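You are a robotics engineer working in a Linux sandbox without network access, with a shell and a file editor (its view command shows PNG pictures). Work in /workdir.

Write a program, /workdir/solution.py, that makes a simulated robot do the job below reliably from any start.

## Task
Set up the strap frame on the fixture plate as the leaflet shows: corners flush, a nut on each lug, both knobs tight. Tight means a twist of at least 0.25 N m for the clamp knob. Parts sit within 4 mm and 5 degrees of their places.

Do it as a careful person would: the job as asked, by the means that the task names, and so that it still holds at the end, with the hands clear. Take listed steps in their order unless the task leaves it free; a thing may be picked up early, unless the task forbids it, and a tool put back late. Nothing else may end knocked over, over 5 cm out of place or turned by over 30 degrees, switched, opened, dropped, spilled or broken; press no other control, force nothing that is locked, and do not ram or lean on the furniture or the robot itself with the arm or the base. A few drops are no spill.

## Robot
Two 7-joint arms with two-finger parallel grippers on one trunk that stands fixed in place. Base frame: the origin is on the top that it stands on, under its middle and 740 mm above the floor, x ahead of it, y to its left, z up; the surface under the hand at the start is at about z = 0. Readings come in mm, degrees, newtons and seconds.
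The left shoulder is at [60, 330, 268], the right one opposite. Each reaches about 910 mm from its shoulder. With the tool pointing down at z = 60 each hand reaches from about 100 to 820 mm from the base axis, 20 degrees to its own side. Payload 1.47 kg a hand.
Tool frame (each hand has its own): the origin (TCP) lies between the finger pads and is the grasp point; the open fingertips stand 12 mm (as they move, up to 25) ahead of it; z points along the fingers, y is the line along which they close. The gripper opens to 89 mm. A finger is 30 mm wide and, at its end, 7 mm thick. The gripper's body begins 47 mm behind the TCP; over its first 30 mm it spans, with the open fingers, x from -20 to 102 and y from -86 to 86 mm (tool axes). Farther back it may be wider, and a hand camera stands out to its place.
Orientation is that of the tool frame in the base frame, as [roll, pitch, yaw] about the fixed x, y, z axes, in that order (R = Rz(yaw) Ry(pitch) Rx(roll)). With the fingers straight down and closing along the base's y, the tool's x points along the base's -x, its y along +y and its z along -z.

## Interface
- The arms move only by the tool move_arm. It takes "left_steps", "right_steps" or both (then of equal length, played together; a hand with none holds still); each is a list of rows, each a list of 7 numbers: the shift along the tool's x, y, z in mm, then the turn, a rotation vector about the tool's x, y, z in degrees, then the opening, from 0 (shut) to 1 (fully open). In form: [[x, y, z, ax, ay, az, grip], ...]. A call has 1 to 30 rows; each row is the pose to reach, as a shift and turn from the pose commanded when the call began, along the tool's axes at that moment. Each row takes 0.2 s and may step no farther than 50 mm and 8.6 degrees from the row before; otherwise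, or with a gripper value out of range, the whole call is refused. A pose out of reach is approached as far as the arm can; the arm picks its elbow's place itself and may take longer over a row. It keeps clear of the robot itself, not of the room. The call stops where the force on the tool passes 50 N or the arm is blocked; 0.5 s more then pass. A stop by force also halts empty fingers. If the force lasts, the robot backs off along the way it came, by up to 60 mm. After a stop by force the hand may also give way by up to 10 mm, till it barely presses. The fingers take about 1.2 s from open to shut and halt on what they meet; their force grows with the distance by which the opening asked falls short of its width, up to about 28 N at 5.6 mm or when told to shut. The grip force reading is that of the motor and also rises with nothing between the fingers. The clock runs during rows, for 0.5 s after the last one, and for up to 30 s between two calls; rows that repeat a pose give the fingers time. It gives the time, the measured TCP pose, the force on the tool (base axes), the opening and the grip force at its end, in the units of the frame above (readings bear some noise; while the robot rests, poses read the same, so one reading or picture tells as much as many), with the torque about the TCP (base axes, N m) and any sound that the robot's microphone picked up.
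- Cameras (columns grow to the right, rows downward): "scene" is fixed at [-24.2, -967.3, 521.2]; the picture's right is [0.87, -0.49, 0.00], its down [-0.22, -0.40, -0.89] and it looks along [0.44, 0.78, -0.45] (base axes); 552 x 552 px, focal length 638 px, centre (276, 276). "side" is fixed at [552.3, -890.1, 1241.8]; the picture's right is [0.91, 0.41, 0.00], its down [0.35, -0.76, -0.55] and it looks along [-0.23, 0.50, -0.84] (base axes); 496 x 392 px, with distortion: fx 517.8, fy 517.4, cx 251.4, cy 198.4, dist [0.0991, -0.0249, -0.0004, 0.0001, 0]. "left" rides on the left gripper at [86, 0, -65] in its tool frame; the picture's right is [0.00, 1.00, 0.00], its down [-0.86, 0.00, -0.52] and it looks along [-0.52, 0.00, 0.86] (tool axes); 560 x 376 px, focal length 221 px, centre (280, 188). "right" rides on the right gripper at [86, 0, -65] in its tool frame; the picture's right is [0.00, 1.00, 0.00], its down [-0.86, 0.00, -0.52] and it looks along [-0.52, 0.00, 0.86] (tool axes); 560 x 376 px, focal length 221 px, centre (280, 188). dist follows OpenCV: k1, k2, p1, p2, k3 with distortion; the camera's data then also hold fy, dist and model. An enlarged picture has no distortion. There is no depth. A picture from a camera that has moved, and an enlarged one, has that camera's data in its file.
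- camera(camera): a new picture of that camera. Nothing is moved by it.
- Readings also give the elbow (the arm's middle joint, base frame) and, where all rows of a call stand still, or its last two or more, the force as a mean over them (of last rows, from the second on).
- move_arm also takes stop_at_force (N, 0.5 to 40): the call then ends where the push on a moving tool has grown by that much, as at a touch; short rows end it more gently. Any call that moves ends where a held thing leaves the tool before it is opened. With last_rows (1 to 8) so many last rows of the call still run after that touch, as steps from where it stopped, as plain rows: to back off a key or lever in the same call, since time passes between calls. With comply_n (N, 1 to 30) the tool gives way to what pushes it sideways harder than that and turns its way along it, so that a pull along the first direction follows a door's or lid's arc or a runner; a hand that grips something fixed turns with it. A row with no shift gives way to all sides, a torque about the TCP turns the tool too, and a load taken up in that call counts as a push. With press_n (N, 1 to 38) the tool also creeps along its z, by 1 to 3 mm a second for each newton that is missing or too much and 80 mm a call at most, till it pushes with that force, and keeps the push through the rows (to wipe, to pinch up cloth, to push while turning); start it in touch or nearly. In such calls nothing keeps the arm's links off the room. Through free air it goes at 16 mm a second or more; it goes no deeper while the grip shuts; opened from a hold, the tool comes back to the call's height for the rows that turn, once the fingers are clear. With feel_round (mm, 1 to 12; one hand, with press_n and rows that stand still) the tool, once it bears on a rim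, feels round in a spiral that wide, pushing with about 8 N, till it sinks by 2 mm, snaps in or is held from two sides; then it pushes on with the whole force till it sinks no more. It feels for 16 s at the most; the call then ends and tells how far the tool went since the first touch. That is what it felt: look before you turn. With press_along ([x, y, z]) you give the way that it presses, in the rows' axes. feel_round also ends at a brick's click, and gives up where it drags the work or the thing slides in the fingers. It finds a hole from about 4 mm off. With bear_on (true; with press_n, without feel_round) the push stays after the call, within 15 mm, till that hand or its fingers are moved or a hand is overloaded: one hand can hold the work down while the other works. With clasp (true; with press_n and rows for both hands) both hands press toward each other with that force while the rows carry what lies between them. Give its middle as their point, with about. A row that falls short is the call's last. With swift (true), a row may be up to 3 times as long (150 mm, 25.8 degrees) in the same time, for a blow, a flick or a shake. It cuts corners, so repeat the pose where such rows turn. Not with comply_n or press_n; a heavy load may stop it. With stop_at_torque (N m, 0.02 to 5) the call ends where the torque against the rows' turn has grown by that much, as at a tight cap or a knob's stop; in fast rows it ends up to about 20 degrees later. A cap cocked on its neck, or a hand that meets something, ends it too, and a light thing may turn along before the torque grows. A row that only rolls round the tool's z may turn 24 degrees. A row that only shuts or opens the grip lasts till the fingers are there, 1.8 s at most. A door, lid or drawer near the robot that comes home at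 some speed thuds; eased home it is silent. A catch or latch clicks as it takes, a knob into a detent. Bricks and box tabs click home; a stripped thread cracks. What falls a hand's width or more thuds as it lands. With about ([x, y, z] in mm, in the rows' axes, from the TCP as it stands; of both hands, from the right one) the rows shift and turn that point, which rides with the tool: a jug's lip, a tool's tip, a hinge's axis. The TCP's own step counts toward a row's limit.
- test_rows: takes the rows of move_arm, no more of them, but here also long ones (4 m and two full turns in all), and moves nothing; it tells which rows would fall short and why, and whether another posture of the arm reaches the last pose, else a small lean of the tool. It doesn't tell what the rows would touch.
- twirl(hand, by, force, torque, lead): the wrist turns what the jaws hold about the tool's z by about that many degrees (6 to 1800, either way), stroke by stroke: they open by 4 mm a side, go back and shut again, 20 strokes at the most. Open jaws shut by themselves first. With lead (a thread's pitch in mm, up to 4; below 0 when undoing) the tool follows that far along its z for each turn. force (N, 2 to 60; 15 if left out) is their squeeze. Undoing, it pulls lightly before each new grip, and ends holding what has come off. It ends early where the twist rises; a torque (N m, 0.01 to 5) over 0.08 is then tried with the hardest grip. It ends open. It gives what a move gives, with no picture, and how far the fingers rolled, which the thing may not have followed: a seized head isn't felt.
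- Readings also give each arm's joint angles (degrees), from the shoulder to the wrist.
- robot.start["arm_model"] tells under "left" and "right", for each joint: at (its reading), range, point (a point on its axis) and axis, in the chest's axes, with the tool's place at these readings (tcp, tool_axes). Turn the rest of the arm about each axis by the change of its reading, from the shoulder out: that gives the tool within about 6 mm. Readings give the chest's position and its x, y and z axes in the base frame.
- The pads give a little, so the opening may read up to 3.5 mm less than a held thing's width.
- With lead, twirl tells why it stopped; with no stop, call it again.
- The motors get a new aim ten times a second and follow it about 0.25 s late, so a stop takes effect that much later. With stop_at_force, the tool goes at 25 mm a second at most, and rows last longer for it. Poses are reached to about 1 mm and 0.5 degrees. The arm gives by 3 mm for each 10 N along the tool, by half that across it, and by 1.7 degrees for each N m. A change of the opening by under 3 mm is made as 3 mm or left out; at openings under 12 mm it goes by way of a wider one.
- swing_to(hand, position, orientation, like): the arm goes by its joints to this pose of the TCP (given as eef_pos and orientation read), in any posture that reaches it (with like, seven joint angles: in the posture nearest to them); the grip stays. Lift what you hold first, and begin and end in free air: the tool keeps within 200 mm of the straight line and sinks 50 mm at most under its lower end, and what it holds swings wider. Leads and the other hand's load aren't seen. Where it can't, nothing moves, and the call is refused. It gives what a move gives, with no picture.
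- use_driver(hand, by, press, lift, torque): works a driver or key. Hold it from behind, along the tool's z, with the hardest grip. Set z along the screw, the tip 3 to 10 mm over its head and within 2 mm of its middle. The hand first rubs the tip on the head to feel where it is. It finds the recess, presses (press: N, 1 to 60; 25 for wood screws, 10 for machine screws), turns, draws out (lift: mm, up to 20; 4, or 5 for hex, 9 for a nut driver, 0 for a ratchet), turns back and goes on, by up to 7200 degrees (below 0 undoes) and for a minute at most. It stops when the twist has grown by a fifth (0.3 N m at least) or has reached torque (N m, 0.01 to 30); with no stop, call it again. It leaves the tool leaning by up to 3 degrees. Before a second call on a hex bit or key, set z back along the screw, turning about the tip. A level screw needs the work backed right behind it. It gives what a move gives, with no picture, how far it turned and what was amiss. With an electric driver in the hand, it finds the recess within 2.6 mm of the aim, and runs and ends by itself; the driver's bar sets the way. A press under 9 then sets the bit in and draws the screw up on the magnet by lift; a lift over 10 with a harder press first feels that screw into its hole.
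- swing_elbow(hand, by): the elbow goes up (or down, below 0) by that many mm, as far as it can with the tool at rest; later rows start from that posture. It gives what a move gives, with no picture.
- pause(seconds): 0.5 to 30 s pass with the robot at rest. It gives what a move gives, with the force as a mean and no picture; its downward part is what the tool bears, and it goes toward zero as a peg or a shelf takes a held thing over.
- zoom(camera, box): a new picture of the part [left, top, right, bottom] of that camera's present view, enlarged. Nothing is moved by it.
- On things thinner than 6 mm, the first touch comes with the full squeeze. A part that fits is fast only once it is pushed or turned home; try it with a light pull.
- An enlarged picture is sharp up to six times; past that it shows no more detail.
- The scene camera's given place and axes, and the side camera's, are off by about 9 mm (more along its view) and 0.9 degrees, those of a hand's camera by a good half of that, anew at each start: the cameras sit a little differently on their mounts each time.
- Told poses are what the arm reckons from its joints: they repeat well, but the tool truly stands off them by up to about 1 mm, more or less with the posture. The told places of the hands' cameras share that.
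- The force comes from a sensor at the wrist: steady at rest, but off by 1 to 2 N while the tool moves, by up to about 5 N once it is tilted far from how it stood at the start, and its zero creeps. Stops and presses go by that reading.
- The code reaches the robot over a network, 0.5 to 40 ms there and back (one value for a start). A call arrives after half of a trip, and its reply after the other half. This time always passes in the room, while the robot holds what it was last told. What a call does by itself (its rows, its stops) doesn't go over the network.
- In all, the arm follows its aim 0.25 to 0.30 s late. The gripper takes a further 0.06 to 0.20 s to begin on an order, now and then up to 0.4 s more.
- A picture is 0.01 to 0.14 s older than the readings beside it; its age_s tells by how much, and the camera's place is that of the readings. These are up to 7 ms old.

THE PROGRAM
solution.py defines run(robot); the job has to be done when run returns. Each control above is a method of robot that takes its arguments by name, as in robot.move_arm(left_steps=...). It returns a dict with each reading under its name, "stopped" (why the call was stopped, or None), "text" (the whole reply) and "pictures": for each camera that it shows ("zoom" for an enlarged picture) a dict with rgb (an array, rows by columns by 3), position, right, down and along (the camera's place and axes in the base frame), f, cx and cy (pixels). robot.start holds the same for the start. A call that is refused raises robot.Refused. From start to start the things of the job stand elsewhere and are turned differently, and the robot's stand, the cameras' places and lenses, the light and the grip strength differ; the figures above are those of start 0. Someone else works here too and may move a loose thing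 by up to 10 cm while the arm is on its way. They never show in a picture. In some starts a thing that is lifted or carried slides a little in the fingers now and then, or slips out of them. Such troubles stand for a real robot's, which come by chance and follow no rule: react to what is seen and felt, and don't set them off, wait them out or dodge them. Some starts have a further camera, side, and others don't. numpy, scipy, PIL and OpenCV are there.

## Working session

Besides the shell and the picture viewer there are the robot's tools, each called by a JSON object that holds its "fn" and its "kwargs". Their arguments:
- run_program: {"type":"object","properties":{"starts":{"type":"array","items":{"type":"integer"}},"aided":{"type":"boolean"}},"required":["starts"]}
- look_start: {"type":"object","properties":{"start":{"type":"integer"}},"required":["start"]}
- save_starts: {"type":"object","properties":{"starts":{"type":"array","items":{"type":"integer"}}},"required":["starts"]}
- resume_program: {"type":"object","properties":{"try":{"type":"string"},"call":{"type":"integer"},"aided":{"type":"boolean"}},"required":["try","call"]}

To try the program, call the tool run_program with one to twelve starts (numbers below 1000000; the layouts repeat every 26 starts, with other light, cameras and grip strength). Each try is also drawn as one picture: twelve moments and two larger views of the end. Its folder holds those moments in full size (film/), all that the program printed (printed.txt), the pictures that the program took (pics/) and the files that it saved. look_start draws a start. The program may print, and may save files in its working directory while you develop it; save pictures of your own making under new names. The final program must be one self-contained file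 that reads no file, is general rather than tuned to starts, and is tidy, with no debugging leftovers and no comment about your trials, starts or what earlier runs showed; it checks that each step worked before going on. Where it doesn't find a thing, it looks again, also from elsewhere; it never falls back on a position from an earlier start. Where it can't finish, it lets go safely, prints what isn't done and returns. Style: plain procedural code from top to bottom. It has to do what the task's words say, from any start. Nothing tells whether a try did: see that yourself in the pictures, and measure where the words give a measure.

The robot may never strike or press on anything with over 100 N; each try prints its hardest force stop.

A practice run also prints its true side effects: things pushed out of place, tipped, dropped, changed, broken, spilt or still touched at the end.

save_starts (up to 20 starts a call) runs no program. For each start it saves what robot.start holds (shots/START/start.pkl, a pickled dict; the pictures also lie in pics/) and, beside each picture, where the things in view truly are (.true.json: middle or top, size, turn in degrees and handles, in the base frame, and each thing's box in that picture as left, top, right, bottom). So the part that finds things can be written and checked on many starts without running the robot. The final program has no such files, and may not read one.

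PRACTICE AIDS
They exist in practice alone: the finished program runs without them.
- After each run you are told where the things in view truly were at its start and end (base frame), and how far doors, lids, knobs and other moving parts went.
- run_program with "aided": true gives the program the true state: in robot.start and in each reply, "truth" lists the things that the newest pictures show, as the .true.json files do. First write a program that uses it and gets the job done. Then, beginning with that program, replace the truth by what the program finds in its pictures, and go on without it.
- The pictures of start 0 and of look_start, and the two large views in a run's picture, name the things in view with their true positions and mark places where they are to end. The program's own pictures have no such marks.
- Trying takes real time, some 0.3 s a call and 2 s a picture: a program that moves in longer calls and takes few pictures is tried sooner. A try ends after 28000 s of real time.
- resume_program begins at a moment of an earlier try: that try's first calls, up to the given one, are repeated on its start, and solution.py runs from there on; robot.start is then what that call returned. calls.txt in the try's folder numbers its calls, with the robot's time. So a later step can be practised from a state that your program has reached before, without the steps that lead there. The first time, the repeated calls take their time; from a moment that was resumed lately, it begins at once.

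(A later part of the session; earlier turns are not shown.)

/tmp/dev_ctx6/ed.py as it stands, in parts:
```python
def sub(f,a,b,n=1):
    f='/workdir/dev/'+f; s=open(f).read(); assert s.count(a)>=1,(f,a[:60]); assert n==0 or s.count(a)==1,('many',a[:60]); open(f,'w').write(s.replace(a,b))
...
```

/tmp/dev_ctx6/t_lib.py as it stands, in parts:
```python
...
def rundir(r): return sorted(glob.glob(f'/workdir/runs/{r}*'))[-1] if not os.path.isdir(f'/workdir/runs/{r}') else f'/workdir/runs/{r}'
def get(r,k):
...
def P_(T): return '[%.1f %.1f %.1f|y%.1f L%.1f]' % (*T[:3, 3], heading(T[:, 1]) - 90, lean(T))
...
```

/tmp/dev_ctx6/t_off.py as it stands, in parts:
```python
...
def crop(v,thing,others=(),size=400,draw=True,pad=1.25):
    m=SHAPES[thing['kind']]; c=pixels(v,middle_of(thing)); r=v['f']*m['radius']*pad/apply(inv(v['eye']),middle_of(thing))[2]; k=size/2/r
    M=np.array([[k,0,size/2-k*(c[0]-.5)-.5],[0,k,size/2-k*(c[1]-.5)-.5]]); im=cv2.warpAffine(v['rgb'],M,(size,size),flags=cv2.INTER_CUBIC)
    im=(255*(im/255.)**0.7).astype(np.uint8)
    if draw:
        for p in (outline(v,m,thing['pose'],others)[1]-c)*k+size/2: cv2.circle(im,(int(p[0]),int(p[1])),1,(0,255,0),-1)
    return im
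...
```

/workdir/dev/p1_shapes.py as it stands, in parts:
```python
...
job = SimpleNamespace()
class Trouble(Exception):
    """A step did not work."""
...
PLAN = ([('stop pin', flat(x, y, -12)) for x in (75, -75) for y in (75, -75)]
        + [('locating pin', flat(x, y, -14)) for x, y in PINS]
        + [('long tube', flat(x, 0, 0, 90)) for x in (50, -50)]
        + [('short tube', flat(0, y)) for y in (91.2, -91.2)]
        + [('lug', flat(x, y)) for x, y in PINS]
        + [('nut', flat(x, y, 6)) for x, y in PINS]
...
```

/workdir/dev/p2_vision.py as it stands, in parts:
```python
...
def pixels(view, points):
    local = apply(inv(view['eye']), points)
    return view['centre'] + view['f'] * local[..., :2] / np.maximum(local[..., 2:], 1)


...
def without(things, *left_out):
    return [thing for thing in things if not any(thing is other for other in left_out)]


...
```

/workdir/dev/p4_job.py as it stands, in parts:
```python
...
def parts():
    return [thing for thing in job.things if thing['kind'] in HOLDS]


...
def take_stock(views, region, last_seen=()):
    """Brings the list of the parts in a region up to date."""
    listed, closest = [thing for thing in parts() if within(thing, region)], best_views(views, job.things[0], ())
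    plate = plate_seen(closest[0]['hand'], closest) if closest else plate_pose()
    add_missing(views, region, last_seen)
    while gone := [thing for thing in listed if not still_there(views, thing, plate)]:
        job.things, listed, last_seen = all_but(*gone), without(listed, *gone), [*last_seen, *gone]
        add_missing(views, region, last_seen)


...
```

```bash
cd /workdir; cat dev/p2b_search.py dev/p2c_find.py; cat dev/debug.py dev/t_lib.py dev/ev.sh
```

```text
# ---------------------------------------------------------------- finding things by their edges

BINS = 8
DIRECTIONS = Rotation.random(200, random_state=0).apply((0, 0, 1))


def silhouettes(model):
    """For each of the directions: points spread over the outline that a shape shows from there, and their tangents."""
    if 'silhouettes' not in model:
        picks = []
        for direction in DIRECTIONS:
            keep, weight = edges_from(model['middle'] + 300 * direction, model, 400)
            run = np.cumsum(weight[keep] * norm(np.cross(model['along'][keep], direction), axis=1))
            picks.append(keep[np.searchsorted(run, run[-1] * (np.arange(36) + 0.5) / 36)])
        model['silhouettes'] = np.float32((model['point'] - model['middle'])[picks]), np.float32(model['along'][picks])
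    return model['silhouettes']


def bin_of(x, y):
    return np.rint(np.arctan2(y, x) * (BINS / np.pi)).astype(int) % BINS


def stray_edges(view, others):
    """For each direction and pixel: how strong an edge runs there that none of the known things accounts for."""
    image = cv2.GaussianBlur(view['rgb'].astype(np.float32), (0, 0), 1.0)
    slopes = [cv2.Sobel(image, -1, *order, scale=0.25) / (cv2.blur(image.mean(2), (9, 9))[..., None] + 25)
              for order in ((1, 0), (0, 1))]
    contrasts = []
    for angle in np.arange(BINS) * np.pi / BINS:
        slope = slopes[1] * np.float32(np.cos(angle)) - slopes[0] * np.float32(np.sin(angle))
        contrasts.append(np.sqrt(slope.mean(2) ** 2 + 3 * slope.var(2)))
    known, fingers = np.zeros((BINS, *image.shape[:2]), np.uint8), finger_mask(view)
    _, uv, normal, _ = known_edges(view, others)
    for place, tangent in zip(uv, normal[:, ::-1] * (1, -1)):
        ends = np.int32([place - 3 * tangent, place + 3 * tangent]).tolist()
        for layer in bin_of(*tangent) + np.arange(-1, 2):
            cv2.line(known[layer % BINS], *ends, 1, 8)
    layers = []
    for k in range(BINS):
        strength = np.maximum(contrasts[k] - contrasts[k - BINS // 2] - 0.015, 0) * (known[k] == 0) * ~fingers
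        layers.append(np.uint8(255 * strength / (strength + 0.06)))
    return layers


def spread_out(layers, reach):
    """Edge layers widened by so many pixels, less what chance would give in their neighbourhood."""
    disc = cv2.getStructuringElement(cv2.MORPH_ELLIPSE, (2 * reach + 1,) * 2)
    wide = [cv2.GaussianBlur(cv2.dilate(layer, disc), (0, 0), reach / 2) for layer in layers]
    return np.array([np.int8(np.int16(layer) // 2 - cv2.blur(layer, (12 * reach,) * 2) // 3) for layer in wide])


def edge_match(view, layers, model, axes, middles):
    """For many poses, from 0 to 1, how well the shape's outline meets the edge layers; NaN if it is out of view."""
    back = np.float32(inv(view['eye']))
    sights = np.einsum('nji,nj->ni', axes, np.float32(view['eye'][:3, 3]) - middles)
    facing = (sights @ np.float32(DIRECTIONS.T)).argmax(1)
    turned = (back[:3, :3] @ axes).transpose(0, 2, 1)
    points, tangents = (values[facing] @ turned for values in silhouettes(model))
    points += apply(back, middles)[:, None]
    rays = points[..., :2] / np.maximum(points[..., 2:], 1)
    u, v = (np.int32(view['centre'][k] + np.float32(view['f']) * rays[..., k]) for k in range(2))
    inside = (u >= 0) & (u < view['size'][0]) & (v >= 0) & (v < view['size'][1])
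    bins = bin_of(*(tangents[..., k] - rays[..., k] * tangents[..., 2] for k in range(2)))
    return np.where(inside.mean(1) > 0.6, (layers[bins, v * inside, u * inside] * inside).mean(1) / 127, np.nan)


def come_to_rest(model, axes, places, ground, rng):
    """Tips shapes over places on the ground till their middles are as low as can be. Gives their axes and middles."""
    xs, ys, heights = ground
    skin = model['skin'] - model['middle']
    skin = np.float32(skin[np.unique(np.rint(skin / max(5, model['radius'] / 9)), axis=0, return_index=True)[1]]).T
    axes, cells = np.float32(axes), np.float32((places - (xs[0], ys[0])) / CELL + 0.5)

    def height(axes, cells):
        i, j = (np.int32(axes[:, k] @ skin / CELL + cells[:, k, None]) for k in range(2))
        under = heights.take(i * len(ys) + j, mode='clip')
        return (under - axes[:, 2] @ skin).max(1)

    z = height(axes, cells)
    for angle in (32, 22, 15, 10, 7, 4, 2):
        first = rng.uniform(0, 2 * np.pi)
        for side in first + np.arange(5) * 0.8 * np.pi:
            tipped = np.float32(turn((angle * np.cos(side), angle * np.sin(side), 0))) @ axes
            lower = height(tipped, cells)
            better = lower < z - 0.2
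            axes[better], z[better] = tipped[better], lower[better]
    return axes, np.float32(np.column_stack([places, z]))


def edge_proposals(views, kind, region, others, count):
    """The poses, however they lean, at which a kind's outline best meets the edges that nothing else accounts for."""
    model, rng = SHAPES[kind], np.random.default_rng(0)
    xs, ys = (np.arange(low - 110, high + 110, CELL) for low, high in region)
    ground = xs, ys, relief([other for other in others if other['kind'] != 'clutter'], xs, ys)
    layers = [spread_out(stray_edges(view, others), 3) for view in views]

    grid = np.stack(np.broadcast_arrays(xs[:, None], ys, ground[2] + 8), axis=2)
    stir = mean_seen([looked_up(view, np.maximum(layer.max(0), 0), grid) for view, layer in zip(views, layers)])
    stir = (cv2.GaussianBlur(stir, (0, 0), 4) ** 2 * (ground[2] < 100))[55:-55, 55:-55].ravel() + 1e-9
    places = grid[55:-55, 55:-55, :2].reshape(-1, 2)[rng.choice(len(stir), 60000, p=stir / stir.sum())]
    odds = np.array([1 + way.period * model['radius'] / 400 for way in WAYS[kind]])
    ways = np.array([way.pose[:3, :3] for way in WAYS[kind]])[rng.choice(len(odds), len(places), p=odds / odds.sum())]
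    axes = turn(np.outer(rng.uniform(0, 360, len(places)), (0, 0, 1))) @ ways

    for survivors, children in ((400, 40), (100, 60), (count, 0)):
        batches = [come_to_rest(model, axes[k:k + 4000], places[k:k + 4000], ground, rng)
                   for k in range(0, len(axes), 4000)]
        scores = np.hstack([[edge_match(view, layer, model, *batch) for view, layer in zip(views, layers)]
                            for batch in batches])
        scores = np.nansum(scores, 0) / (np.isfinite(scores).sum(0) + 1)
        axes, middles = (np.concatenate(part)[np.argsort(-scores)] for part in zip(*batches))
        spots = np.column_stack([middles[:, :2] / 10, 1.5 * np.abs(axes[:, 2, 2])])
        best = np.sort(np.unique(np.rint(spots), axis=0, return_index=True)[1])[:survivors]
        if not children:
            return [pose(middles[k], Rotation.from_matrix(axes[k]).as_matrix()) @ pose(-model['middle']) for k in best]
        best = np.repeat(best, children)
        places = middles[best, :2] + rng.normal(0, 2.5, (len(best), 2))
        axes = turn(np.outer(rng.normal(0, min(12, 200 / model['radius']), len(best)), (0, 0, 1))) @ axes[best]


# ---------------------------------------------------------------- finding things

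def best_views(views, thing, others, count=4):
    """The views that show a thing largest and most nearly whole."""
    skin = skin_points(thing)
    skin = skin[::len(skin) // 40 + 1]
    worth = np.array([in_sight(view, skin, others).mean() ** 2 * view['f']
                      / norm(view['eye'][:3, 3] - middle_of(thing)) for view in views])
    return [views[k] for k in np.argsort(-worth)[:count] if worth[k] > 0.1 * worth.max()]


def rating(views, thing, others):
    """From 0 to 1, how sure it is that a thing lies as its pose says."""
    views = best_views(views, thing, others)
    if not views or overlaps(thing, others):
        return 0.0
    colour = ramp(colour_share(views, thing, others), -0.1, 0.4)
    return own_share(views, thing, others) * colour * (1 if len(views) > 1 else 0.7)


def examine(views, kind, T, others):
    """Fits a kind near a pose, lying level or leaning on something, and tells how sure that is."""
    thing, radius = dict(kind=kind, pose=T, sure=0.0), SHAPES[kind]['radius']
    views = best_views(views, thing, others)
    if not views:
        return thing
    thing['pose'], share = fit(views, kind, T, (6, 6, 0, 0, 0, min(25, 500 / radius)), others)
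    thing['sure'] = rating(views, thing, others)
    if len(views) > 1 and share > 0.2 and thing['sure'] < 0.8:
        sway = min(22, 500 / radius)
        leaning = dict(kind=kind, pose=fit(views, kind, thing['pose'], (4, 4, 6, sway, sway, sway / 2), others,
                                           rounds=5)[0])
        skin = skin_points(leaning)
        propped = any(depth_in(other, skin).max() > -2.5 for other in near(leaning, others, 5))
        leaning['sure'] = rating(views, leaning, others) - (0.07 if propped else 0.22)
        changed = abs(lean(leaning['pose']) - lean(T)) > 2 or abs(middle_of(leaning) - middle_of(thing))[2] > 2.5
        if changed and skin[:, 2].min() > -2 and leaning['sure'] > thing['sure']:
            return leaning
    return thing


def surest(views, candidates, count, others):
    """Up to so many of the candidates, each of which is sure even where the ones before it are there."""
    found = []
    while len(found) < count:
        candidates = [thing for thing in candidates if thing['sure'] > 0.3]
        if not candidates:
            break
        found.append(max(candidates, key=lambda thing: thing['sure']))
        candidates = [dict(thing, sure=min(thing['sure'], rating(views, thing, others + found)))
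                      if near(thing, found, 40) else thing for thing in without(candidates, *found)]
    return found


def find(views, kind, count, others, region, guesses=()):
    """Up to so many things of a kind, the surest first: at the guessed poses, by its colour in each way
    that it can lie, and at last by its edges alone."""
    searches = [partial(proposals, views, kind, way, region, others, count + 3) for way in WAYS[kind]]
    searches += [partial(edge_proposals, views, kind, region, others, count + 7)] * (kind in HOLDS)
    candidates, found = [examine(views, kind, T, others) for T in guesses], []
    for search in searches:
        for T in search():
            thing = examine(views, kind, T, others)
            candidates.append(dict(thing, sure=thing['sure'] - 0.04 * (lean(T) > 3)))
        found = surest(views, candidates, count, others)
        if sum(thing['sure'] > 0.62 for thing in found) == count:
            break
    return found


def spot_plate(view):
    """The plate's rough pose: a blue-grey slab with the yellow stripe along its front. None if it is not seen."""
    xs, ys = (np.arange(low, high, CELL) for low, high in BENCH)
    slab = np.nan_to_num(from_above([view], 'any', xs, ys, PLATE_TOP)[0], nan=0.5)
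    yellow, brown = (np.nan_to_num(from_above([view], colour, xs, ys, PLATE_TOP)[0]) for colour in ('brass', 'wood'))
    slab, yellow = slab * (1 - brown), cv2.dilate(yellow, np.ones((5, 5), np.uint8))
    candidates = []
    for yaw in range(0, 360, 4):
        inside, ring = footprint('plate', flat(0, 0, 0, yaw), -1)
        score = filtered(slab, inside - 0.8 * ring)
        for x, y in apply(flat(0, 0, 0, yaw), [(-95, y, 0) for y in range(-135, 136, 30)])[:, :2] / CELL:
            score += 0.05 * np.roll(yellow, (-round(x), -round(y)), (0, 1))
        i, j = np.unravel_index(score.argmax(), score.shape)
        candidates.append((score.max(), xs[i], ys[j], yaw))
    _, x, y, yaw = max(candidates)
    T, _ = fit([view], 'plate', flat(x, y, PLATE_TOP, yaw), (12, 12, 18, 0, 0, 4))
    tipped, share = fit([view], 'plate', T, (3, 3, 3, 1.2, 1.2, 1.2), rounds=2)
    return flat(*tipped[:2, 3], PLATE_TOP, heading(tipped[:, 0])) if share > 0.45 else None


def find_leaflet(views, plate, others):
    """The leaflet's easel, looked for all over the space behind the plate."""
    fits = []
    for x in range(160, 380, 45):
        for y in range(-150, 151, 60):
            T = plate @ flat(x, y, -PLATE_TOP)
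            fits.append(fit(best_views(views, dict(kind='leaflet', pose=T), ()), 'leaflet', T,
                            (30, 40, 0, 0, 0, 10), others, rounds=5))
    T, share = max(fits, key=lambda found: found[1])
    return [dict(kind='leaflet', pose=T)] if share > 0.45 else []


def find_clutter(views, known):
    """Posts that fill whatever else stands near the parts: space where no view sees through to the bare top."""
    xs, ys = (np.arange(low, high, 12.0) for low, high in BENCH)
    parts = [thing for thing in known if thing['kind'] in WAYS]
    solid = cv2.dilate(relief(parts, xs, ys), np.ones((27, 27), np.uint8)) > 0
    solid &= cv2.dilate(relief(known, xs, ys), np.ones((3, 3), np.uint8)) == 0
    tops = np.zeros(solid.shape)
    for z in range(15, 120, 15):
        bare = from_above(views, 'table', xs, ys, z)
        grid = np.stack(np.broadcast_arrays(xs[:, None], ys, z), axis=2)
        for view, cells in zip(views, bare):
            cells[~in_sight(view, grid.reshape(-1, 3), known).reshape(solid.shape)] = np.nan
        solid &= np.isfinite(bare).any(0) & (np.nan_to_num(bare).max(0) < 0.5)
        solid = cv2.morphologyEx(solid.astype(np.uint8), cv2.MORPH_OPEN, np.ones((4, 4), np.uint8)) > 0
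        tops[solid] = z + 10
    return [dict(kind='clutter', pose=flat(xs[i], ys[j], tops[i, j])) for i, j in np.argwhere(tops)]


# ======== dev only
import time as _time, pickle as _pickle, os as _os, traceback as _tb
np.set_printoptions(suppress=True, linewidth=200, precision=1)
_D = dict(n=0, t0=_time.time(), k=0, depth=0)
def say(*a):
    print('%4d %5.0f' % (_D['n'], _time.time() - _D['t0']), *a, file=open('say.txt', 'a'))
def _P(T):
    if T is None: return None
    return '[%.1f %.1f %.1f|y%.1f L%.1f]' % (*T[:3, 3], heading(T[:, 1]) - 90, min(lean(T), 180 - lean(T)))
def _keep(tag, obj):
    _D['k'] += 1
    _os.makedirs('d', exist_ok=True)
    _pickle.dump(obj, open('d/%03d_%s.pkl' % (_D['k'], tag), 'wb'))
    return _D['k']
def _slim(views): return [dict(v, cache={}) for v in views]
def _state(): return {k: v for k, v in job.__dict__.items() if k not in ('robot', 'reading')}
class _Spy:
    def __init__(s, robot): s.r, s.start, s.Refused = robot, robot.start, robot.Refused
    def __getattr__(s, name):
        def f(**kw):
            _D['n'] += 1
            try: r = getattr(s.r, name)(**kw)
            except s.Refused as x:
                say('   REFUSED', name, x); raise
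            h = kw.get('hand') or ('left' if 'left_steps' in kw else 'right')
            if name == 'test_rows' and 'short' in r['text']: say('   test_rows', r['text'][:300])
            if name in ('move_arm', 'swing_to', 'twirl'):
                opt = {k: v for k, v in kw.items() if not k.endswith('steps') and k not in ('hand', 'position', 'orientation', 'like')}
                say('     ', name[:5], h[0], np.array(r[h + '_eef_pos']), 'F', np.array(r[h + '_contact_force']), 'w', r[h + '_grip_width'], r[h + '_grip_force'], 't%.0f' % r['t'], opt or '', r['stopped'] or '',
                    np.round(np.array(r[h + '_joint angles']) - kw['like']) if 'like' in kw and np.abs(np.array(r[h + '_joint angles']) - kw['like']).max() > 12 else '')
                if name == 'twirl' or 'feel_round' in kw: say('   TEXT', [l for l in r['text'].split('\n') if not l.startswith(('left_', 'right_', 'chest', 't:'))], r[h + '_moment'], r[h + '_joint angles'])
            return r
        return f
def _wrap(name, after=None, before=None):
    f = globals()[name]
    def g(*a, **kw):
        if before: before(*a, **kw)
        r = f(*a, **kw)
        if after: after(r, *a, **kw)
        return r
    globals()[name] = g
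def _fit_after(r, views, kind, T, spread, others=(), axes=np.eye(3), rounds=4):
    import sys
    who = sys._getframe(2).f_code.co_name
    if len(views) == 1 and sys._getframe(3).f_code.co_name != 'find' and who in ('sight', 'check_hold', 'plate_seen', 'inspect', '<genexpr>'):
        m = SHAPES[kind]['middle']
        k = _keep(who, dict(views=_slim(views[:1] if len(views) < 2 else [dict(views[0], rgb=None)]), kind=kind, T0=T, T=r[0], spread=spread, others=[o for o in others if o['kind'] != 'clutter'], axes=axes, share=r[1], tint=job.table_tint))
        say('   fit', k, who, kind, 'share %.2f' % r[1], 'd', axes.T @ (apply(r[0], m) - apply(T, m)), axes.T @ rotvec_of(r[0][:3, :3] @ T[:3, :3].T))
_wrap('fit', _fit_after)
_wrap('calibrate', lambda r, v, p: say('calibrate', len(v), _P(r), job.camera_fix[v[0]['hand']][:3, 3], _keep('cal', dict(views=_slim(v), plate=p))))
_wrap('map_bench', lambda r, v: say('stock', _keep('stock', dict(views=_slim(v), job=_state(), start={k: x for k, x in job.robot.start.items() if k != 'pictures'})), *['%s %.2f %s;' % (t['kind'], t.get('sure', 1), _P(t['pose'])) for t in job.things if t['kind'] in WAYS and 'step' not in t], sum(t['kind'] == 'clutter' for t in job.things)))
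def _ts_before(views, region, last_seen=()):
    _D['had'] = [(t, 'step' in t) for t in parts()]
    if np.ptp(region[1]) < 800: _D['tk'] = _keep('take', dict(views=_slim(views), region=region, last_seen=last_seen, job=_state()))
def _ts_after(r, views, region, last_seen=()):
    if np.ptp(region[1]) < 800:
        had = [t for t, _ in _D['had']]; d = lambda t: '%s %.2f %s;' % (t['kind'], t['sure'], _P(t['pose']))
        say('find', _D['tk'], '%dv r%.0f' % (len(views), np.ptp(region[1]) / 2), 'NEW', *map(d, without(parts(), *had)), *['GONE ' + t['kind'] + _P(t['pose']) for t in without(had, *parts())], *['SHIFTED ' + d(t) for t, f in _D['had'] if f and 'step' not in t])
_wrap('take_stock', _ts_after, _ts_before)
_wrap('set_aside', before=lambda t: say('ASIDE', t['kind'], _P(t['pose'])))
def _plan_after(r, t, g, centred=False):
    say('plan', t['kind'], _P(t['pose']), '%.0fs' % (_time.time() - _D['tp']), r and '%s cost %.1f w%.0f pick %s -> %s tool %s open %.0f/%.0f hover %.1f' % (r.hand, r.cost, r.width, _P(r.pick.pose @ r.grip), _P(r.place.pose), _P(r.place.pose @ r.grip), r.pick.opening, r.place.opening, r.place.hover), '' if r else _keep('noplan', _state()))
_wrap('plan_move', _plan_after, lambda *a, **k: _D.update(tp=_time.time()))
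_wrap('fit_part', before=lambda k: (say('STEP', k, PLAN[k][0], PLAN[k][1][:2, 3], _keep('step', _state()))))
_wrap('travel', lambda r, h, T: r or say('   NO ROUTE', h, _P(T)))
_init = Trouble.__init__
class _Enough(Exception): pass
def _trouble(s, *a):
    say('TROUBLE', *a); _init(s, *a); _D['troubles'] = _D.get('troubles', 0) + 1
    if _D['troubles'] > _MAX_TROUBLES: raise _Enough
Trouble.__init__ = _trouble
def _survey_before():
    _D['surveys'] = _D.get('surveys', 0) + 1
    if _D['surveys'] > _MAX_SURVEYS: raise _Enough
_wrap('survey', before=_survey_before)
_MAX_TROUBLES, _MAX_SURVEYS = 14, 4
_wrap('settle', before=lambda h, T, r: say('         err', (tool(h) - T)[:3, 3], '%.1f' % apart(tool(h), T)[1]) if not r['stopped'] else None)
_wrap('inspect', lambda r, v, t, g, reach: say('misfit' if reach < 5 else '   review', t['kind'], '%.2f' % r[1], (r[0] - g)[:3, 3], '%.1f' % misfit(dict(t, pose=r[0]), g)[1]) if reach < 5 or r[1] < 0.45 or max(misfit(dict(t, pose=r[0]), g)) > 2 else None)
_run = run
def run(robot):
    try: _run(_Spy(robot))
    except _Enough: print('dev limit')
    except Exception:
        say(_tb.format_exc()); raise
    say('END')
_RES = '/workdir/dev/resume.txt'
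if _os.path.exists(_RES):
    import glob as _glob
    _r, _k = open(_RES).read().split()
    def _load(pat): return _pickle.load(open(sorted(_glob.glob(f'/workdir/runs/{_r}/d/{pat}'))[0], 'rb'))
    def get_ready(robot):
        now = dict(robot.start)
        robot.start = dict(_load('*stock*')['start'])
        job.__dict__.update(_load('%03d_step*' % int(_k)), robot=robot, reading=dict(robot.start, **now))
        for hand in SIDES: job.aim[hand] = tool(hand)
        for t in job.things:
            if 'place' in t: t['step'] = min((k for k in range(len(PLAN)) if PLAN[k][0] == t['kind']), key=lambda k: norm((PLAN[k][1] - t['place'])[:2, 3]))
        job.shaken, job.surveys, job.unfound, job.mishaps = False, 0, 0, []
    find_plate = first_survey = lambda: None
_DROPS = '/workdir/dev/drops.txt'
if _os.path.exists(_DROPS):
    _rng = np.random.default_rng(); _dropped = set(); _seat = seat; _MAX_TROUBLES = 20
    def seat(hand, place):
        step = open_steps()[0]
        if not _dropped:
            _D['plan'] = eval(open(_DROPS).read(), dict(rng=_rng)); _dropped.add(-1); say('DROPS', _D['plan'])
        if step in _D['plan'] and step not in _dropped:
            _dropped.add(step)
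            spot = plate_pose() @ flat(_rng.uniform(-95, 95), _rng.uniform(-150, 150), 0, _rng.uniform(-40, 40)) @ pose((0, 0, 0), place[:3, :3]) @ inv(job.held['in_hand'])
            spot[2, 3] = 155
            if travel(hand, spot):
                say('DROP', job.held['kind'], _P(spot)); w = job.held['width']
                job.robot.move_arm(**{hand + '_steps': [[0] * 6 + [min(1, (w + 12) / 89)]] * 2}); set_grip(hand, 0)
        _seat(hand, place)
import sys,pickle,time,os,json,glob
exec(''.join(open('/workdir/dev/'+f).read() for f in('p1_shapes.py','p2_vision.py','p2b_search.py','p2c_find.py','p3_arm.py','p4_job.py')))
from PIL import Image
np.set_printoptions(suppress=True,linewidth=170,precision=2)
exec('def crop'+open('/workdir/dev/t_off.py').read().split('def crop')[1])
def rundir(r): return sorted(glob.glob(f'/workdir/runs/{r}*'))[-1] if not os.path.isdir(f'/workdir/runs/{r}') else f'/workdir/runs/{r}'
def get(r,k):
    f=sorted(glob.glob(rundir(r)+'/d/'+('%03d_*'%k if isinstance(k,int) else '*'+k+'*')))[0]; d=pickle.load(open(f,'rb'))
    if 'job' in d: job.__dict__.update(d['job'])
    if 'things' in d: job.__dict__.update(d)
    for t in getattr(job,'things',[]):
        if 'place' in t: t['step'] = min((k for k in range(len(PLAN)) if PLAN[k][0] == t['kind']), key=lambda k: norm((PLAN[k][1] - t['place'])[:2, 3]))
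    if 'tint' in d: job.table_tint=d['tint']
    if 'start' in d: job.robot=SimpleNamespace(start=d['start'])
    return d
def P_(T): return '[%.1f %.1f %.1f|y%.1f L%.1f]' % (*T[:3, 3], heading(T[:, 1]) - 90, lean(T))
def show(r):
    return r and '%s cost %.1f w%.0f pick %s -> %s tool %s open %.0f/%.0f hover %.1f grip %s' % (r.hand, r.cost, r.width, Q_(r.pick.pose @ r.grip), P_(r.place.pose), Q_(r.place.pose @ r.grip), r.pick.opening, r.place.opening, r.place.hover, apply(r.grip,(0,0,finger_reach(r.width))).round(1))
def Q_(T): return '[%.0f %.0f %.0f|y%.0f L%.0f%s]' % (*T[:3, 3], heading(T[:, 1]) - 90, lean(-T), 'u' if T[2,0]>0 else 'd')
def plan_for(thing,step):
    t=time.time(); goals=[(0,T) for T in twins(thing['kind'],plate_pose()@PLAN[step][1])]
    p=plan_move(thing,lambda h,g:goals,thing['kind']=='knob'); how='fit'; t1=time.time()
    if not p: p=plan_set_down(thing); how='ASIDE'
    print(' ',thing['kind'],P_(thing['pose']),how,'%.0f+%.0fs'%(t1-t,time.time()-t1),show(p),flush=True); return p
#!/bin/bash
# ev.sh RUN : main events only
grep -E "STEP|ASIDE|DROP|TROUBLE|NO ROUTE|REFUSED|test_rows|misfit|review|find |stock|plan |TEXT|Trace|Error" /workdir/runs/$1/say.txt | cut -c1-${2:-200}
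```

```bash
cd /workdir; cat dev/p1_shapes.py
```

```text
"""Sets up the strap frame on the fixture plate, in the order of the leaflet.

Lengths are in mm and angles in degrees. A pose is a 4 x 4 matrix. A thing is a dict with its
kind and its pose; a kind's own origin lies under its middle, with z up as it is fitted.
"""
from functools import partial
from itertools import combinations
from types import SimpleNamespace

import cv2
import numpy as np
from numpy.linalg import inv, norm
from scipy.optimize import least_squares
from scipy.spatial import ConvexHull, cKDTree
from scipy.spatial.transform import Rotation

job = SimpleNamespace()


class Trouble(Exception):
    """A step did not work."""


class Hopeless(Exception):
    """The job cannot be finished."""


# ---------------------------------------------------------------- poses

def turn(rotvec):
    return Rotation.from_rotvec(rotvec, degrees=True).as_matrix()


def rotvec_of(axes):
    return Rotation.from_matrix(axes).as_rotvec(degrees=True)


def pose(place=(0, 0, 0), axes=np.eye(3)):
    T = np.eye(4)
    T[:3, :3], T[:3, 3] = axes, place
    return T


def flat(x, y, z=0, yaw=0):
    return pose((x, y, z), turn((0, 0, yaw)))


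def raised(T, height):
    return flat(0, 0, height) @ T


def apply(T, points):
    return np.asarray(points) @ T[:3, :3].T + T[:3, 3]


def backed(T, distance):
    """A tool's pose moved up, square to the line on which the fingers close."""
    way = (0, 0, 1) - T[2, 1] * T[:3, 1]
    return pose(distance * way / norm(way)) @ T


def apart(A, B):
    """The distance and the angle between two poses."""
    return norm(A[:3, 3] - B[:3, 3]), norm(rotvec_of(A[:3, :3] @ B[:3, :3].T))


def heading(direction):
    return np.degrees(np.arctan2(direction[1], direction[0]))


def lean(T):
    """The angle between a pose's z and the vertical."""
    return np.degrees(np.arccos(np.clip(T[..., 2, 2], -1, 1)))


def hand_axes(yaw, tilt):
    """Fingers down, the camera on the side opposite to yaw and lifted by tilt."""
    return turn((0, 0, yaw)) @ turn((0, tilt, 0)) @ np.diag((-1.0, 1.0, -1.0))


# ---------------------------------------------------------------- shapes

def box(xs, ys, zs):
    return np.array([(x, y, z) for x in xs for y in ys for z in zs], float)


def lathe(*profile, sides=40, at=(0, 0)):
    angles = np.arange(sides) * 2 * np.pi / sides
    return np.array([(at[0] + r * np.cos(a), at[1] + r * np.sin(a), z) for r, z in profile for a in angles])


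def star_grip():
    angles = np.radians([lobe + off for lobe in range(0, 360, 60) for off in (-12, -6, 0, 6, 12)])
    radii = 18.3 + 1.7 * np.cos(6 * angles)
    return np.array([((r - inset) * np.cos(a), (r - inset) * np.sin(a), z)
                     for inset, z in ((0, 14), (0, 24.4), (3.5, 27.5)) for a, r in zip(angles, radii)])


def planes_of(piece):
    return np.unique(ConvexHull(piece).equations.round(5), axis=0)


def skin_of(piece, step):
    """Points spread over the surface of a convex piece."""
    points = []
    for a, b, c in piece[ConvexHull(piece).simplices]:
        n = int(max(norm(b - a), norm(c - a), norm(c - b)) / step) + 1
        u, v = np.nonzero(np.add.outer(np.arange(n + 1), np.arange(n + 1)) <= n)
        points.append(a + np.outer(u, b - a) / n + np.outer(v, c - a) / n)
    points = np.vstack(points)
    return points[np.unique(np.rint(points / step * 1.5), axis=0, return_index=True)[1]]


def by_y(points):
    return np.asfortranarray(points[points[:, 1].argsort()])


def shape(pieces, rims=(), step=1.5, skin=3.0):
    """A model made of convex pieces, with its edges sampled; a hole's rim is its corners and the way it faces."""
    lines = [(a, b, facing, facing) for rim, facing in rims for a, b in zip(rim, np.roll(rim, 1, axis=0))]
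    for piece in pieces:
        hull = ConvexHull(piece)
        for face, neighbours in enumerate(hull.neighbors):
            for corner, other in enumerate(neighbours):
                n1, n2 = hull.equations[face, :3], hull.equations[other, :3]
                if other > face and n1 @ n2 < 0.9999:
                    lines.append((*piece[np.delete(hull.simplices[face], corner)], n1, n2))
    edges = []
    for a, b, n1, n2 in lines:
        n = max(1, round(norm(b - a) / step))
        edges += [(a + (b - a) * (k + 0.5) / n, (b - a) / n, n1, n2) for k in range(n)]
    point, along, n1, n2 = np.array(edges, float).transpose(1, 0, 2)
    corners, bend = np.vstack(pieces), (n1 * n2).sum(1)
    middle = (corners.min(0) + corners.max(0)) / 2
    return dict(pieces=pieces, hulls=[planes_of(piece) for piece in pieces], corners=corners, middle=middle,
                radius=norm(corners - middle, axis=1).max(), bounds=(corners.min(0), corners.max(0)),
                skin=np.vstack([skin_of(piece, skin) for piece in pieces] + [point[bend < 0.82]]),
                point=point, along=along, n1=n1, n2=n2,
                crease=np.where(bend > 0.99999, 1.0, np.where(bend < 0.82, 0.5, 0.0)))


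def hole(at, z, radius, facing=1):
    return lathe((radius * 1.008, z), sides=24, at=at), (0, 0, facing)


def drilled(piece, radius, step=1.5):
    return shape([piece], [hole((0, 0), piece[:, 2].max(), radius), hole((0, 0), 0, radius, -1)], step)


def square_tube(length):
    arc = np.radians((0, 30, 60, 90))
    piece = np.array([(x, side * (10 + 2.5 * np.cos(a)), 12.5 + up * (10 + 2.5 * np.sin(a)))
                      for x in (-length / 2, length / 2) for side in (-1, 1) for up in (-1, 1) for a in arc])
    return shape([piece], [(box((end * length / 2,), (-10.5, 10.5), (2, 23))[[0, 1, 3, 2]], (end, 0, 0))
                           for end in (-1, 1)])


PLATE_TOP, STUD_TOP, PIN_TOP = 18, 50, 34
HOLES = [(x, y) for x in (-75, -25, 25, 75) for y in (-125, -75, -25, 25, 75, 125)]
STUDS = [(0, 50), (0, -50)]
PINS = [(25, 125), (-25, -125)]

SHAPES = {
    'plate': shape([box((-100, 100), (-150, 150), (-PLATE_TOP, 0))], [hole(at, 0, 8) for at in HOLES], 3, 4),
    'plate fittings': shape([lathe((4.9, 0), (4.9, 48.5), (3.4, STUD_TOP), sides=16, at=at) for at in STUDS]
                            + [box((-12, 12), (side * 150, side * 172), (-PLATE_TOP, -8)) for side in (-1, 1)]
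                            + [box((-98, -91), (-140, 140), (0, 0.3))]),
    'rack': shape([box((-52, 52), (-85, 85), (0, 15))],
                  [hole((x, y), 15, 8.4) for x in (-28, 28) for y in (-56, 0, 56)], 3),
    'rail': shape([box((-29, 29), (-109, 109), (0, 4)), box((-9, 9), (-102, 102), (4, 15))], step=3),
    'leaflet': shape([np.vstack([box((0, 4), (-214, 214), (2,)), box((139, 143), (-214, 214), (271,))])], (), 8, 12),
    'column': shape([lathe((64, 0), (64, 12), sides=24), lathe((50, 12), (50, 190), sides=24),
                     lathe((62, 190), (62, 330), sides=24), box((-100, -40), (-35, 35), (0, 70))], (), 20, 8),
    'stand': shape([lathe((52, 0), (52, 135), sides=24), lathe((30, 135), (30, 400), sides=12)], (), 20, 8),
    'clutter': shape([box((-7, 7), (-7, 7), (-120, 0))], (), 20, 7),
    'stop pin': shape([lathe((5.7, 0), (7.7, 1.8), (7.7, 11)), lathe((11.7, 11), (12.5, 12), (12.5, 39.1), (10.5, 42))]),
    'locating pin': shape([lathe((5.7, 0), (7.85, 2), (7.85, 14.2)), lathe((5.2, 14.2), (5.2, 18), (4, 20)),
                           lathe((4, 18), (4, 42.7), (2, 48))], step=1),
    'long tube': square_tube(208),
    'short tube': square_tube(72),
    'lug': drilled(box((-29, 29), (-20, 20), (0, 6)), 5.7),
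    'nut': drilled(lathe((9.82, 0), (9.82, 9), sides=6), 4.2, 1),
    'bar': drilled(box((-62, 62), (-11, 11), (0, 10)), 5.6, 2),
    'washer': drilled(lathe((14, 0), (14, 4.6)), 5.3, 1),
    'knob': shape([star_grip(), lathe((9.4, 0), (9.4, 14))]),
}


def lying(kind, rotvec, period, level, slack=0):
    """A way to lie on a level top. After the period's turn it looks the same, at the level's height it is
    looked for, and let go within the slack's angle of it, it falls into it."""
    axes, model = turn(rotvec), SHAPES[kind]
    place = -axes @ model['middle']
    place[2] = -(model['corners'] @ axes[2]).min()
    return SimpleNamespace(pose=pose(place, axes), period=period, level=level, slack=slack)


COLOURS = {'rack': 'wood', 'rail': 'any', 'bar': 'blue', 'knob': 'red', 'stop pin': 'black', 'locating pin': 'brass'}

# For each kind, in the order in which they are looked for: the ways that it can lie, the fitted way first.
WAYS = {kind: [lying(kind, *way) for way in ways] for kind, *ways in (
    ('rack', ((0, 0, 0), 180, 14)),
    ('rail', ((0, 0, 0), 180, 3)),
    ('bar', ((0, 0, 0), 180, 9, 56), ((90, 0, 0), 180, 20)),
    ('knob', ((0, 0, 0), 60, 23, 12), ((-55, 0, 0), 360, 17, 28), ((90, 0, 0), 360, 19), ((180, 0, 0), 60, 12, 20)),
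    ('long tube', ((0, 0, 0), 180, 22, 30)),
    ('stop pin', ((0, 0, 0), 1, 36, 5), ((0, 90, 0), 360, 13, 25), ((180, 0, 0), 1, 27, 12)),
    ('locating pin', ((0, 0, 0), 1, 11, 8), ((0, 99.7, 0), 360, 6, 40)),
    ('lug', ((0, 0, 0), 180, 5, 60)),
    ('short tube', ((0, 0, 0), 180, 22, 30), ((0, 90, 0), 90, 68)),
    ('washer', ((0, 0, 0), 1, 4, 60), ((90, 0, 0), 180, 18)),
    ('nut', ((0, 0, 0), 60, 8, 56), ((90, 0, 0), 180, 9)))}

# The leaflet's steps: the kind and its place on the plate.
PLAN = ([('stop pin', flat(x, y, -12)) for x in (75, -75) for y in (75, -75)]
        + [('locating pin', flat(x, y, -14)) for x, y in PINS]
        + [('long tube', flat(x, 0, 0, 90)) for x in (50, -50)]
        + [('short tube', flat(0, y)) for y in (91.2, -91.2)]
        + [('lug', flat(x, y)) for x, y in PINS]
        + [('nut', flat(x, y, 6)) for x, y in PINS]
        + [('bar', flat(x, y, 25)) for x, y in STUDS]
        + [('washer', flat(x, y, 35)) for x, y in STUDS]
        + [('knob', flat(x, y, 40)) for x, y in STUDS])


def finger_reach(width):
    """How far the fingertips stand ahead of the TCP; they swing on an arc."""
    return np.sqrt(52.6 ** 2 - ((width - 20) / 2) ** 2) - 27.3


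def finger_boxes(inner, outer):
    """Both fingers as (low, high) corners in the tool's frame, for all openings from inner to outer."""
    tip, back = finger_reach(np.clip(20, inner, outer)), min(finger_reach(inner), finger_reach(outer))
    sections = ((15, 7, back - 17.5, tip), (15, 13.5, back - 42, back - 17.5), (13, 24, back - 54, back - 42),
                (13, 43, -75, back - 54))
    return [np.sort([(-half, side * inner / 2, low), (half, side * (outer / 2 + thick), high)], axis=0)
            for half, thick, low, high in sections for side in (-1, 1)]


BODY_BOXES = [np.array(corners, float) for corners in (
    ((-25, -50, -75), (25, 50, -47)), ((-54, -50, -150), (40, 50, -72)), ((20, -24, -115), (103, 24, -47)),
    ((-46, -46, -290), (46, 46, -150)))]
```

```bash
cd /workdir; export PYTHONPATH=/workdir/dev OMP_NUM_THREADS=1; cat dev/ed.py; sed -n 365,385p dev/p4_job.py; nproc; free -g | head -2; ls runs | tail -12; cat dev/t_rev.py
```

```text
def sub(f,a,b,n=1):
    f='/workdir/dev/'+f; s=open(f).read(); assert s.count(a)>=1,(f,a[:60]); assert n==0 or s.count(a)==1,('many',a[:60]); open(f,'w').write(s.replace(a,b))
def between(f,a,b,new):
    f='/workdir/dev/'+f; s=open(f).read(); i=s.index(a); j=s.index(b,i) if b else len(s); open(f,'w').write(s[:i]+new+s[j:])
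        for hand in SIDES:
            picks = goals[hand] and reachable(hand, aim.picks, variants[0][1])
            places = picks and reachable(hand, goals[hand], variants[0][1])
            for extra, grip in variants if places else ():
                cost = aim.cost + extra + 0.2 * (hand not in job.out)
                if best and cost + min(cost for cost, _ in picks) > best.cost - 0.8:
                    break
                pick = roomiest(picks, grip, aim.width, points)
                place = pick and roomiest(places, grip, aim.width, points, (0, 2.5))
                if place and (not best or cost + pick.cost + place.cost < best.cost):
                    best = SimpleNamespace(cost=cost + pick.cost + place.cost, hand=hand, grip=grip,
                                           width=aim.width, pick=pick, place=place)
    return best


def free_spots(thing, hand):
    """Bare places on the bench that are handy for an arm, and not far from a thing or from the plate."""
    xs, ys = (np.arange(low, high, 5.0) for low, high in BENCH)
    room = 5 * cv2.distanceTransform(np.uint8(job.bare & (relief(all_but(thing), xs, ys) == 0)), cv2.DIST_L2, 5)
    away, reach, from_plate = (np.hypot(xs[:, None] - x, ys - y)
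                               for x, y, _ in (middle_of(thing), shoulder(hand), plate_pose()[:3, 3]))
1
               total        used        free      shared  buff/cache   available
Mem:               3           0           3           0           0           3
016_start2
017_start10
017_start12
017_start3
017_start5
017_start6
018_start12
019_start11
019_start4
019_start7
019_start8
019_start9
# ratings of fitted parts in saved look_round views near the plate
exec(open('/workdir/dev/t_lib.py').read())
for a in sys.argv[1:]:
    r,k=a.split(':'); d=get(r,int(k)); V=d['views']; t0=time.time(); job.things=list(d['others'])
    f=find(V,d['kind'],1,job.things,d['region']); print(a,d['kind'],['%.2f %s'%(t['sure'],P_(t['pose'])) for t in f],'was',['%.2f %s'%(t['sure'],P_(t['pose'])) for t in d['found']],'%.0fs'%(time.time()-t0))
    job.things+=f; plate=plate_seen(V[0]['hand'],V); o=[]
    for t in job.things:
        if 'step' in t:
            g=plate@PLAN[t['step']][1]; T,sh=inspect(V,t,g,8); ot=all_but(t); th=dict(t,pose=T); sk=skin_points(th)
            vis=sum(outline(v,SHAPES[t['kind']],T,ot)[3].sum() for v in V)/sum(outline(v,SHAPES[t['kind']],T,())[3].sum()+1 for v in V)
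            o.append('%d:%.2f/%.2f v%.1f'%(t['step'],sh,own_share(V,th,ot),vis)+(' d%.0f,%.0f'%apart(T,g) if np.greater(apart(T,g),(2.5,3)).any() else ''))
    print('    ',' '.join(sorted(o,key=lambda s:int(s.split(':')[0]))),flush=True)
```

```bash
cd /workdir; export PYTHONPATH=/workdir/dev OMP_NUM_THREADS=1
python - <<'E'
from ed import *
sub('p2c_find.py',"if worth[k] > 0.1 * worth.max()]","if worth[k] > 0.1 * worth.max()]")
sub('p4_job.py','''    """Brings the list of the parts in a region up to date."""
''','''    """Brings the list of the parts in a region up to date."""
    if not views:
        raise Trouble('no camera can be brought to look at the work')
''')
E
cat > dev/t_take.py <<'E'
# take_stock on old find pickles
exec(open('/workdir/dev/t_lib.py').read())
for a in sys.argv[1:]:
    r,k=a.split(':'); get(r,'stock'); job.mishaps=[]; job.unfound=0
    # latest step state before k
    fs=sorted(glob.glob(rundir(r)+'/d/*step*')); fs=[f for f in fs if int(os.path.basename(f).split('_')[0])<int(k)]
    get(r,int(os.path.basename(fs[-1]).split('_')[0]))
    d=get(r,int(k)); V=d['views']; t0=time.time()
    if 'others' in d:
        job.things=list(d['others'])
        for t in job.things:
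            if 'place' in t: t['step'] = min((k for k in range(len(PLAN)) if PLAN[k][0] == t['kind']), key=lambda k: norm((PLAN[k][1] - t['place'])[:2, 3]))
    had=[(t,'step' in t, t.get('sure')) for t in parts()]
    take_stock(V,d['region'],d.get('last_seen',()))
    H=[t for t,_,_ in had]; s=lambda t:'%s %.2f %s;'%(t['kind'],t['sure'],P_(t['pose']))
    print(a,d.get('kind'),len(V),'%.0fs'%(time.time()-t0),'NEW',*map(s,without(parts(),*H)),*['GONE '+s(t) for t in without(H,*parts())],*['SHIFTED '+s(t) for t,f,_ in had if f and 'step' not in t], 'missing',len(PLAN)-len(parts()),flush=True)
E
ls runs/019_start*/d | grep -c find; for r in 019_start11 019_start4 019_start7 019_start9 019_start8; do echo $r $(ls runs/$r/d | grep find | cut -d_ -f1 | tr '\n' ' '); done
timeout 550 python dev/t_take.py 019_start11:48 019_start4:99 019_start7:338 019_start9:274
```

```text
136
019_start11 030 033 048 051 055 057 065 080 085 090 093 108 113 118 123 128 133 138 143 148 153 158 163 168 173 178 183 188 193 198
019_start4 019 022 081 095 099 106 109 113 115 218 234 238 240 245 247 251 264 278 282 286 290 294 298 302 306 348
019_start7 041 044 081 086 089 124 140 196 209 272 291 317 338 342 346 350 365 369 373 377 381 385 389 393 397 401 405 409 413 417 421 425 429 433 437 441
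019_start9 030 033 059 062 088 093 096 109 176 188 196 221 274 304 306 311 313 318 320 322 327 332 337 342 346 350 354 358 362 366 370 374 378 382
019_start8 063 066 075 083 110 142 166 283 348 369Traceback (most recent call last):
  File "/workdir/dev/t_take.py", line 2, in <module>
    exec(open('/workdir/dev/t_lib.py').read())
    ~~~~^^^^^^^^^^^^^^^^^^^^^^^^^^^^^^^^^^^^^^
  File "<string>", line 2, in <module>
  File "<string>", line 10, in <module>
ModuleNotFoundError: No module named 'cv2'
```

```bash
cd /workdir; echo $PYTHONPATH; OMP_NUM_THREADS=1 timeout 560 python dev/t_take.py 019_start11:48 019_start4:99 019_start7:338 019_start9:274
```

```text
019_start11:48 stop pin 4 16s NEW stop pin 0.66 [334.2 217.1 28.0|y-155.7 L91.0]; stop pin 0.38 [286.7 162.9 59.9|y-218.4 L180.0]; GONE stop pin 0.81 [255.7 155.9 5.9|y0.1 L0.0]; missing 0
019_start4:99 long tube 4 34s NEW long tube 0.52 [354.0 197.5 23.2|y-87.2 L13.0]; GONE stop pin 0.84 [406.4 254.9 6.1|y-0.0 L0.0]; GONE long tube 0.59 [381.4 179.9 18.1|y90.0 L0.0]; missing 2
019_start7:338 washer 4 21s NEW washer 0.79 [337.9 -92.5 31.7|y75.0 L92.2]; missing 0
019_start9:274 bar 4 30s NEW bar 0.72 [386.3 248.2 35.1|y-98.3 L92.1]; stop pin 0.73 [135.0 353.5 12.5|y-90.9 L90.0]; GONE stop pin 0.83 [255.2 204.7 5.9|y-0.0 L0.0]; SHIFTED short tube 0.48 [328.2 214.7 18.1|y-5.6 L0.1]; SHIFTED nut 0.64 [354.9 255.2 25.3|y14.7 L0.1]; missing 0
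```

```bash
cd /workdir; cat dev/t_off.py | sed -n '/def crop/,$p'; cat > /tmp/v.py <<'E'
exec(open('/workdir/dev/t_lib.py').read())
r,k=sys.argv[1].split(':'); get(r,'stock'); d=get(r,int(k)); V=d['views']
c=np.array(eval(sys.argv[2]),float); rad=float(sys.argv[3]); tiles=[]
for v in V[:6]:
    uv=pixels(v,c); s=v['f']*rad/norm(v['eye'][:3,3]-c)
    im=Image.fromarray(v['rgb']).crop((int(uv[0]-s),int(uv[1]-s),int(uv[0]+s),int(uv[1]+s))).resize((400,400),Image.LANCZOS); tiles.append(np.array(im))
Image.fromarray(np.hstack(tiles)).save('/workdir/m1.png')
E
OMP_NUM_THREADS=1 python /tmp/v.py 019_start11:48 "(300,185,30)" 90
```

```text
def crop(v,thing,others=(),size=400,draw=True,pad=1.25):
    m=SHAPES[thing['kind']]; c=pixels(v,middle_of(thing)); r=v['f']*m['radius']*pad/apply(inv(v['eye']),middle_of(thing))[2]; k=size/2/r
    M=np.array([[k,0,size/2-k*(c[0]-.5)-.5],[0,k,size/2-k*(c[1]-.5)-.5]]); im=cv2.warpAffine(v['rgb'],M,(size,size),flags=cv2.INTER_CUBIC)
    im=(255*(im/255.)**0.7).astype(np.uint8)
    if draw:
        for p in (outline(v,m,thing['pose'],others)[1]-c)*k+size/2: cv2.circle(im,(int(p[0]),int(p[1])),1,(0,255,0),-1)
    return im
def sheet(ims,cols,name='m1.png'):
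    ims=list(ims)+[np.zeros_like(ims[0])]*(-len(ims)%cols)
    Image.fromarray(np.vstack([np.hstack(ims[i:i+cols]) for i in range(0,len(ims),cols)])).save('/workdir/'+name)
```

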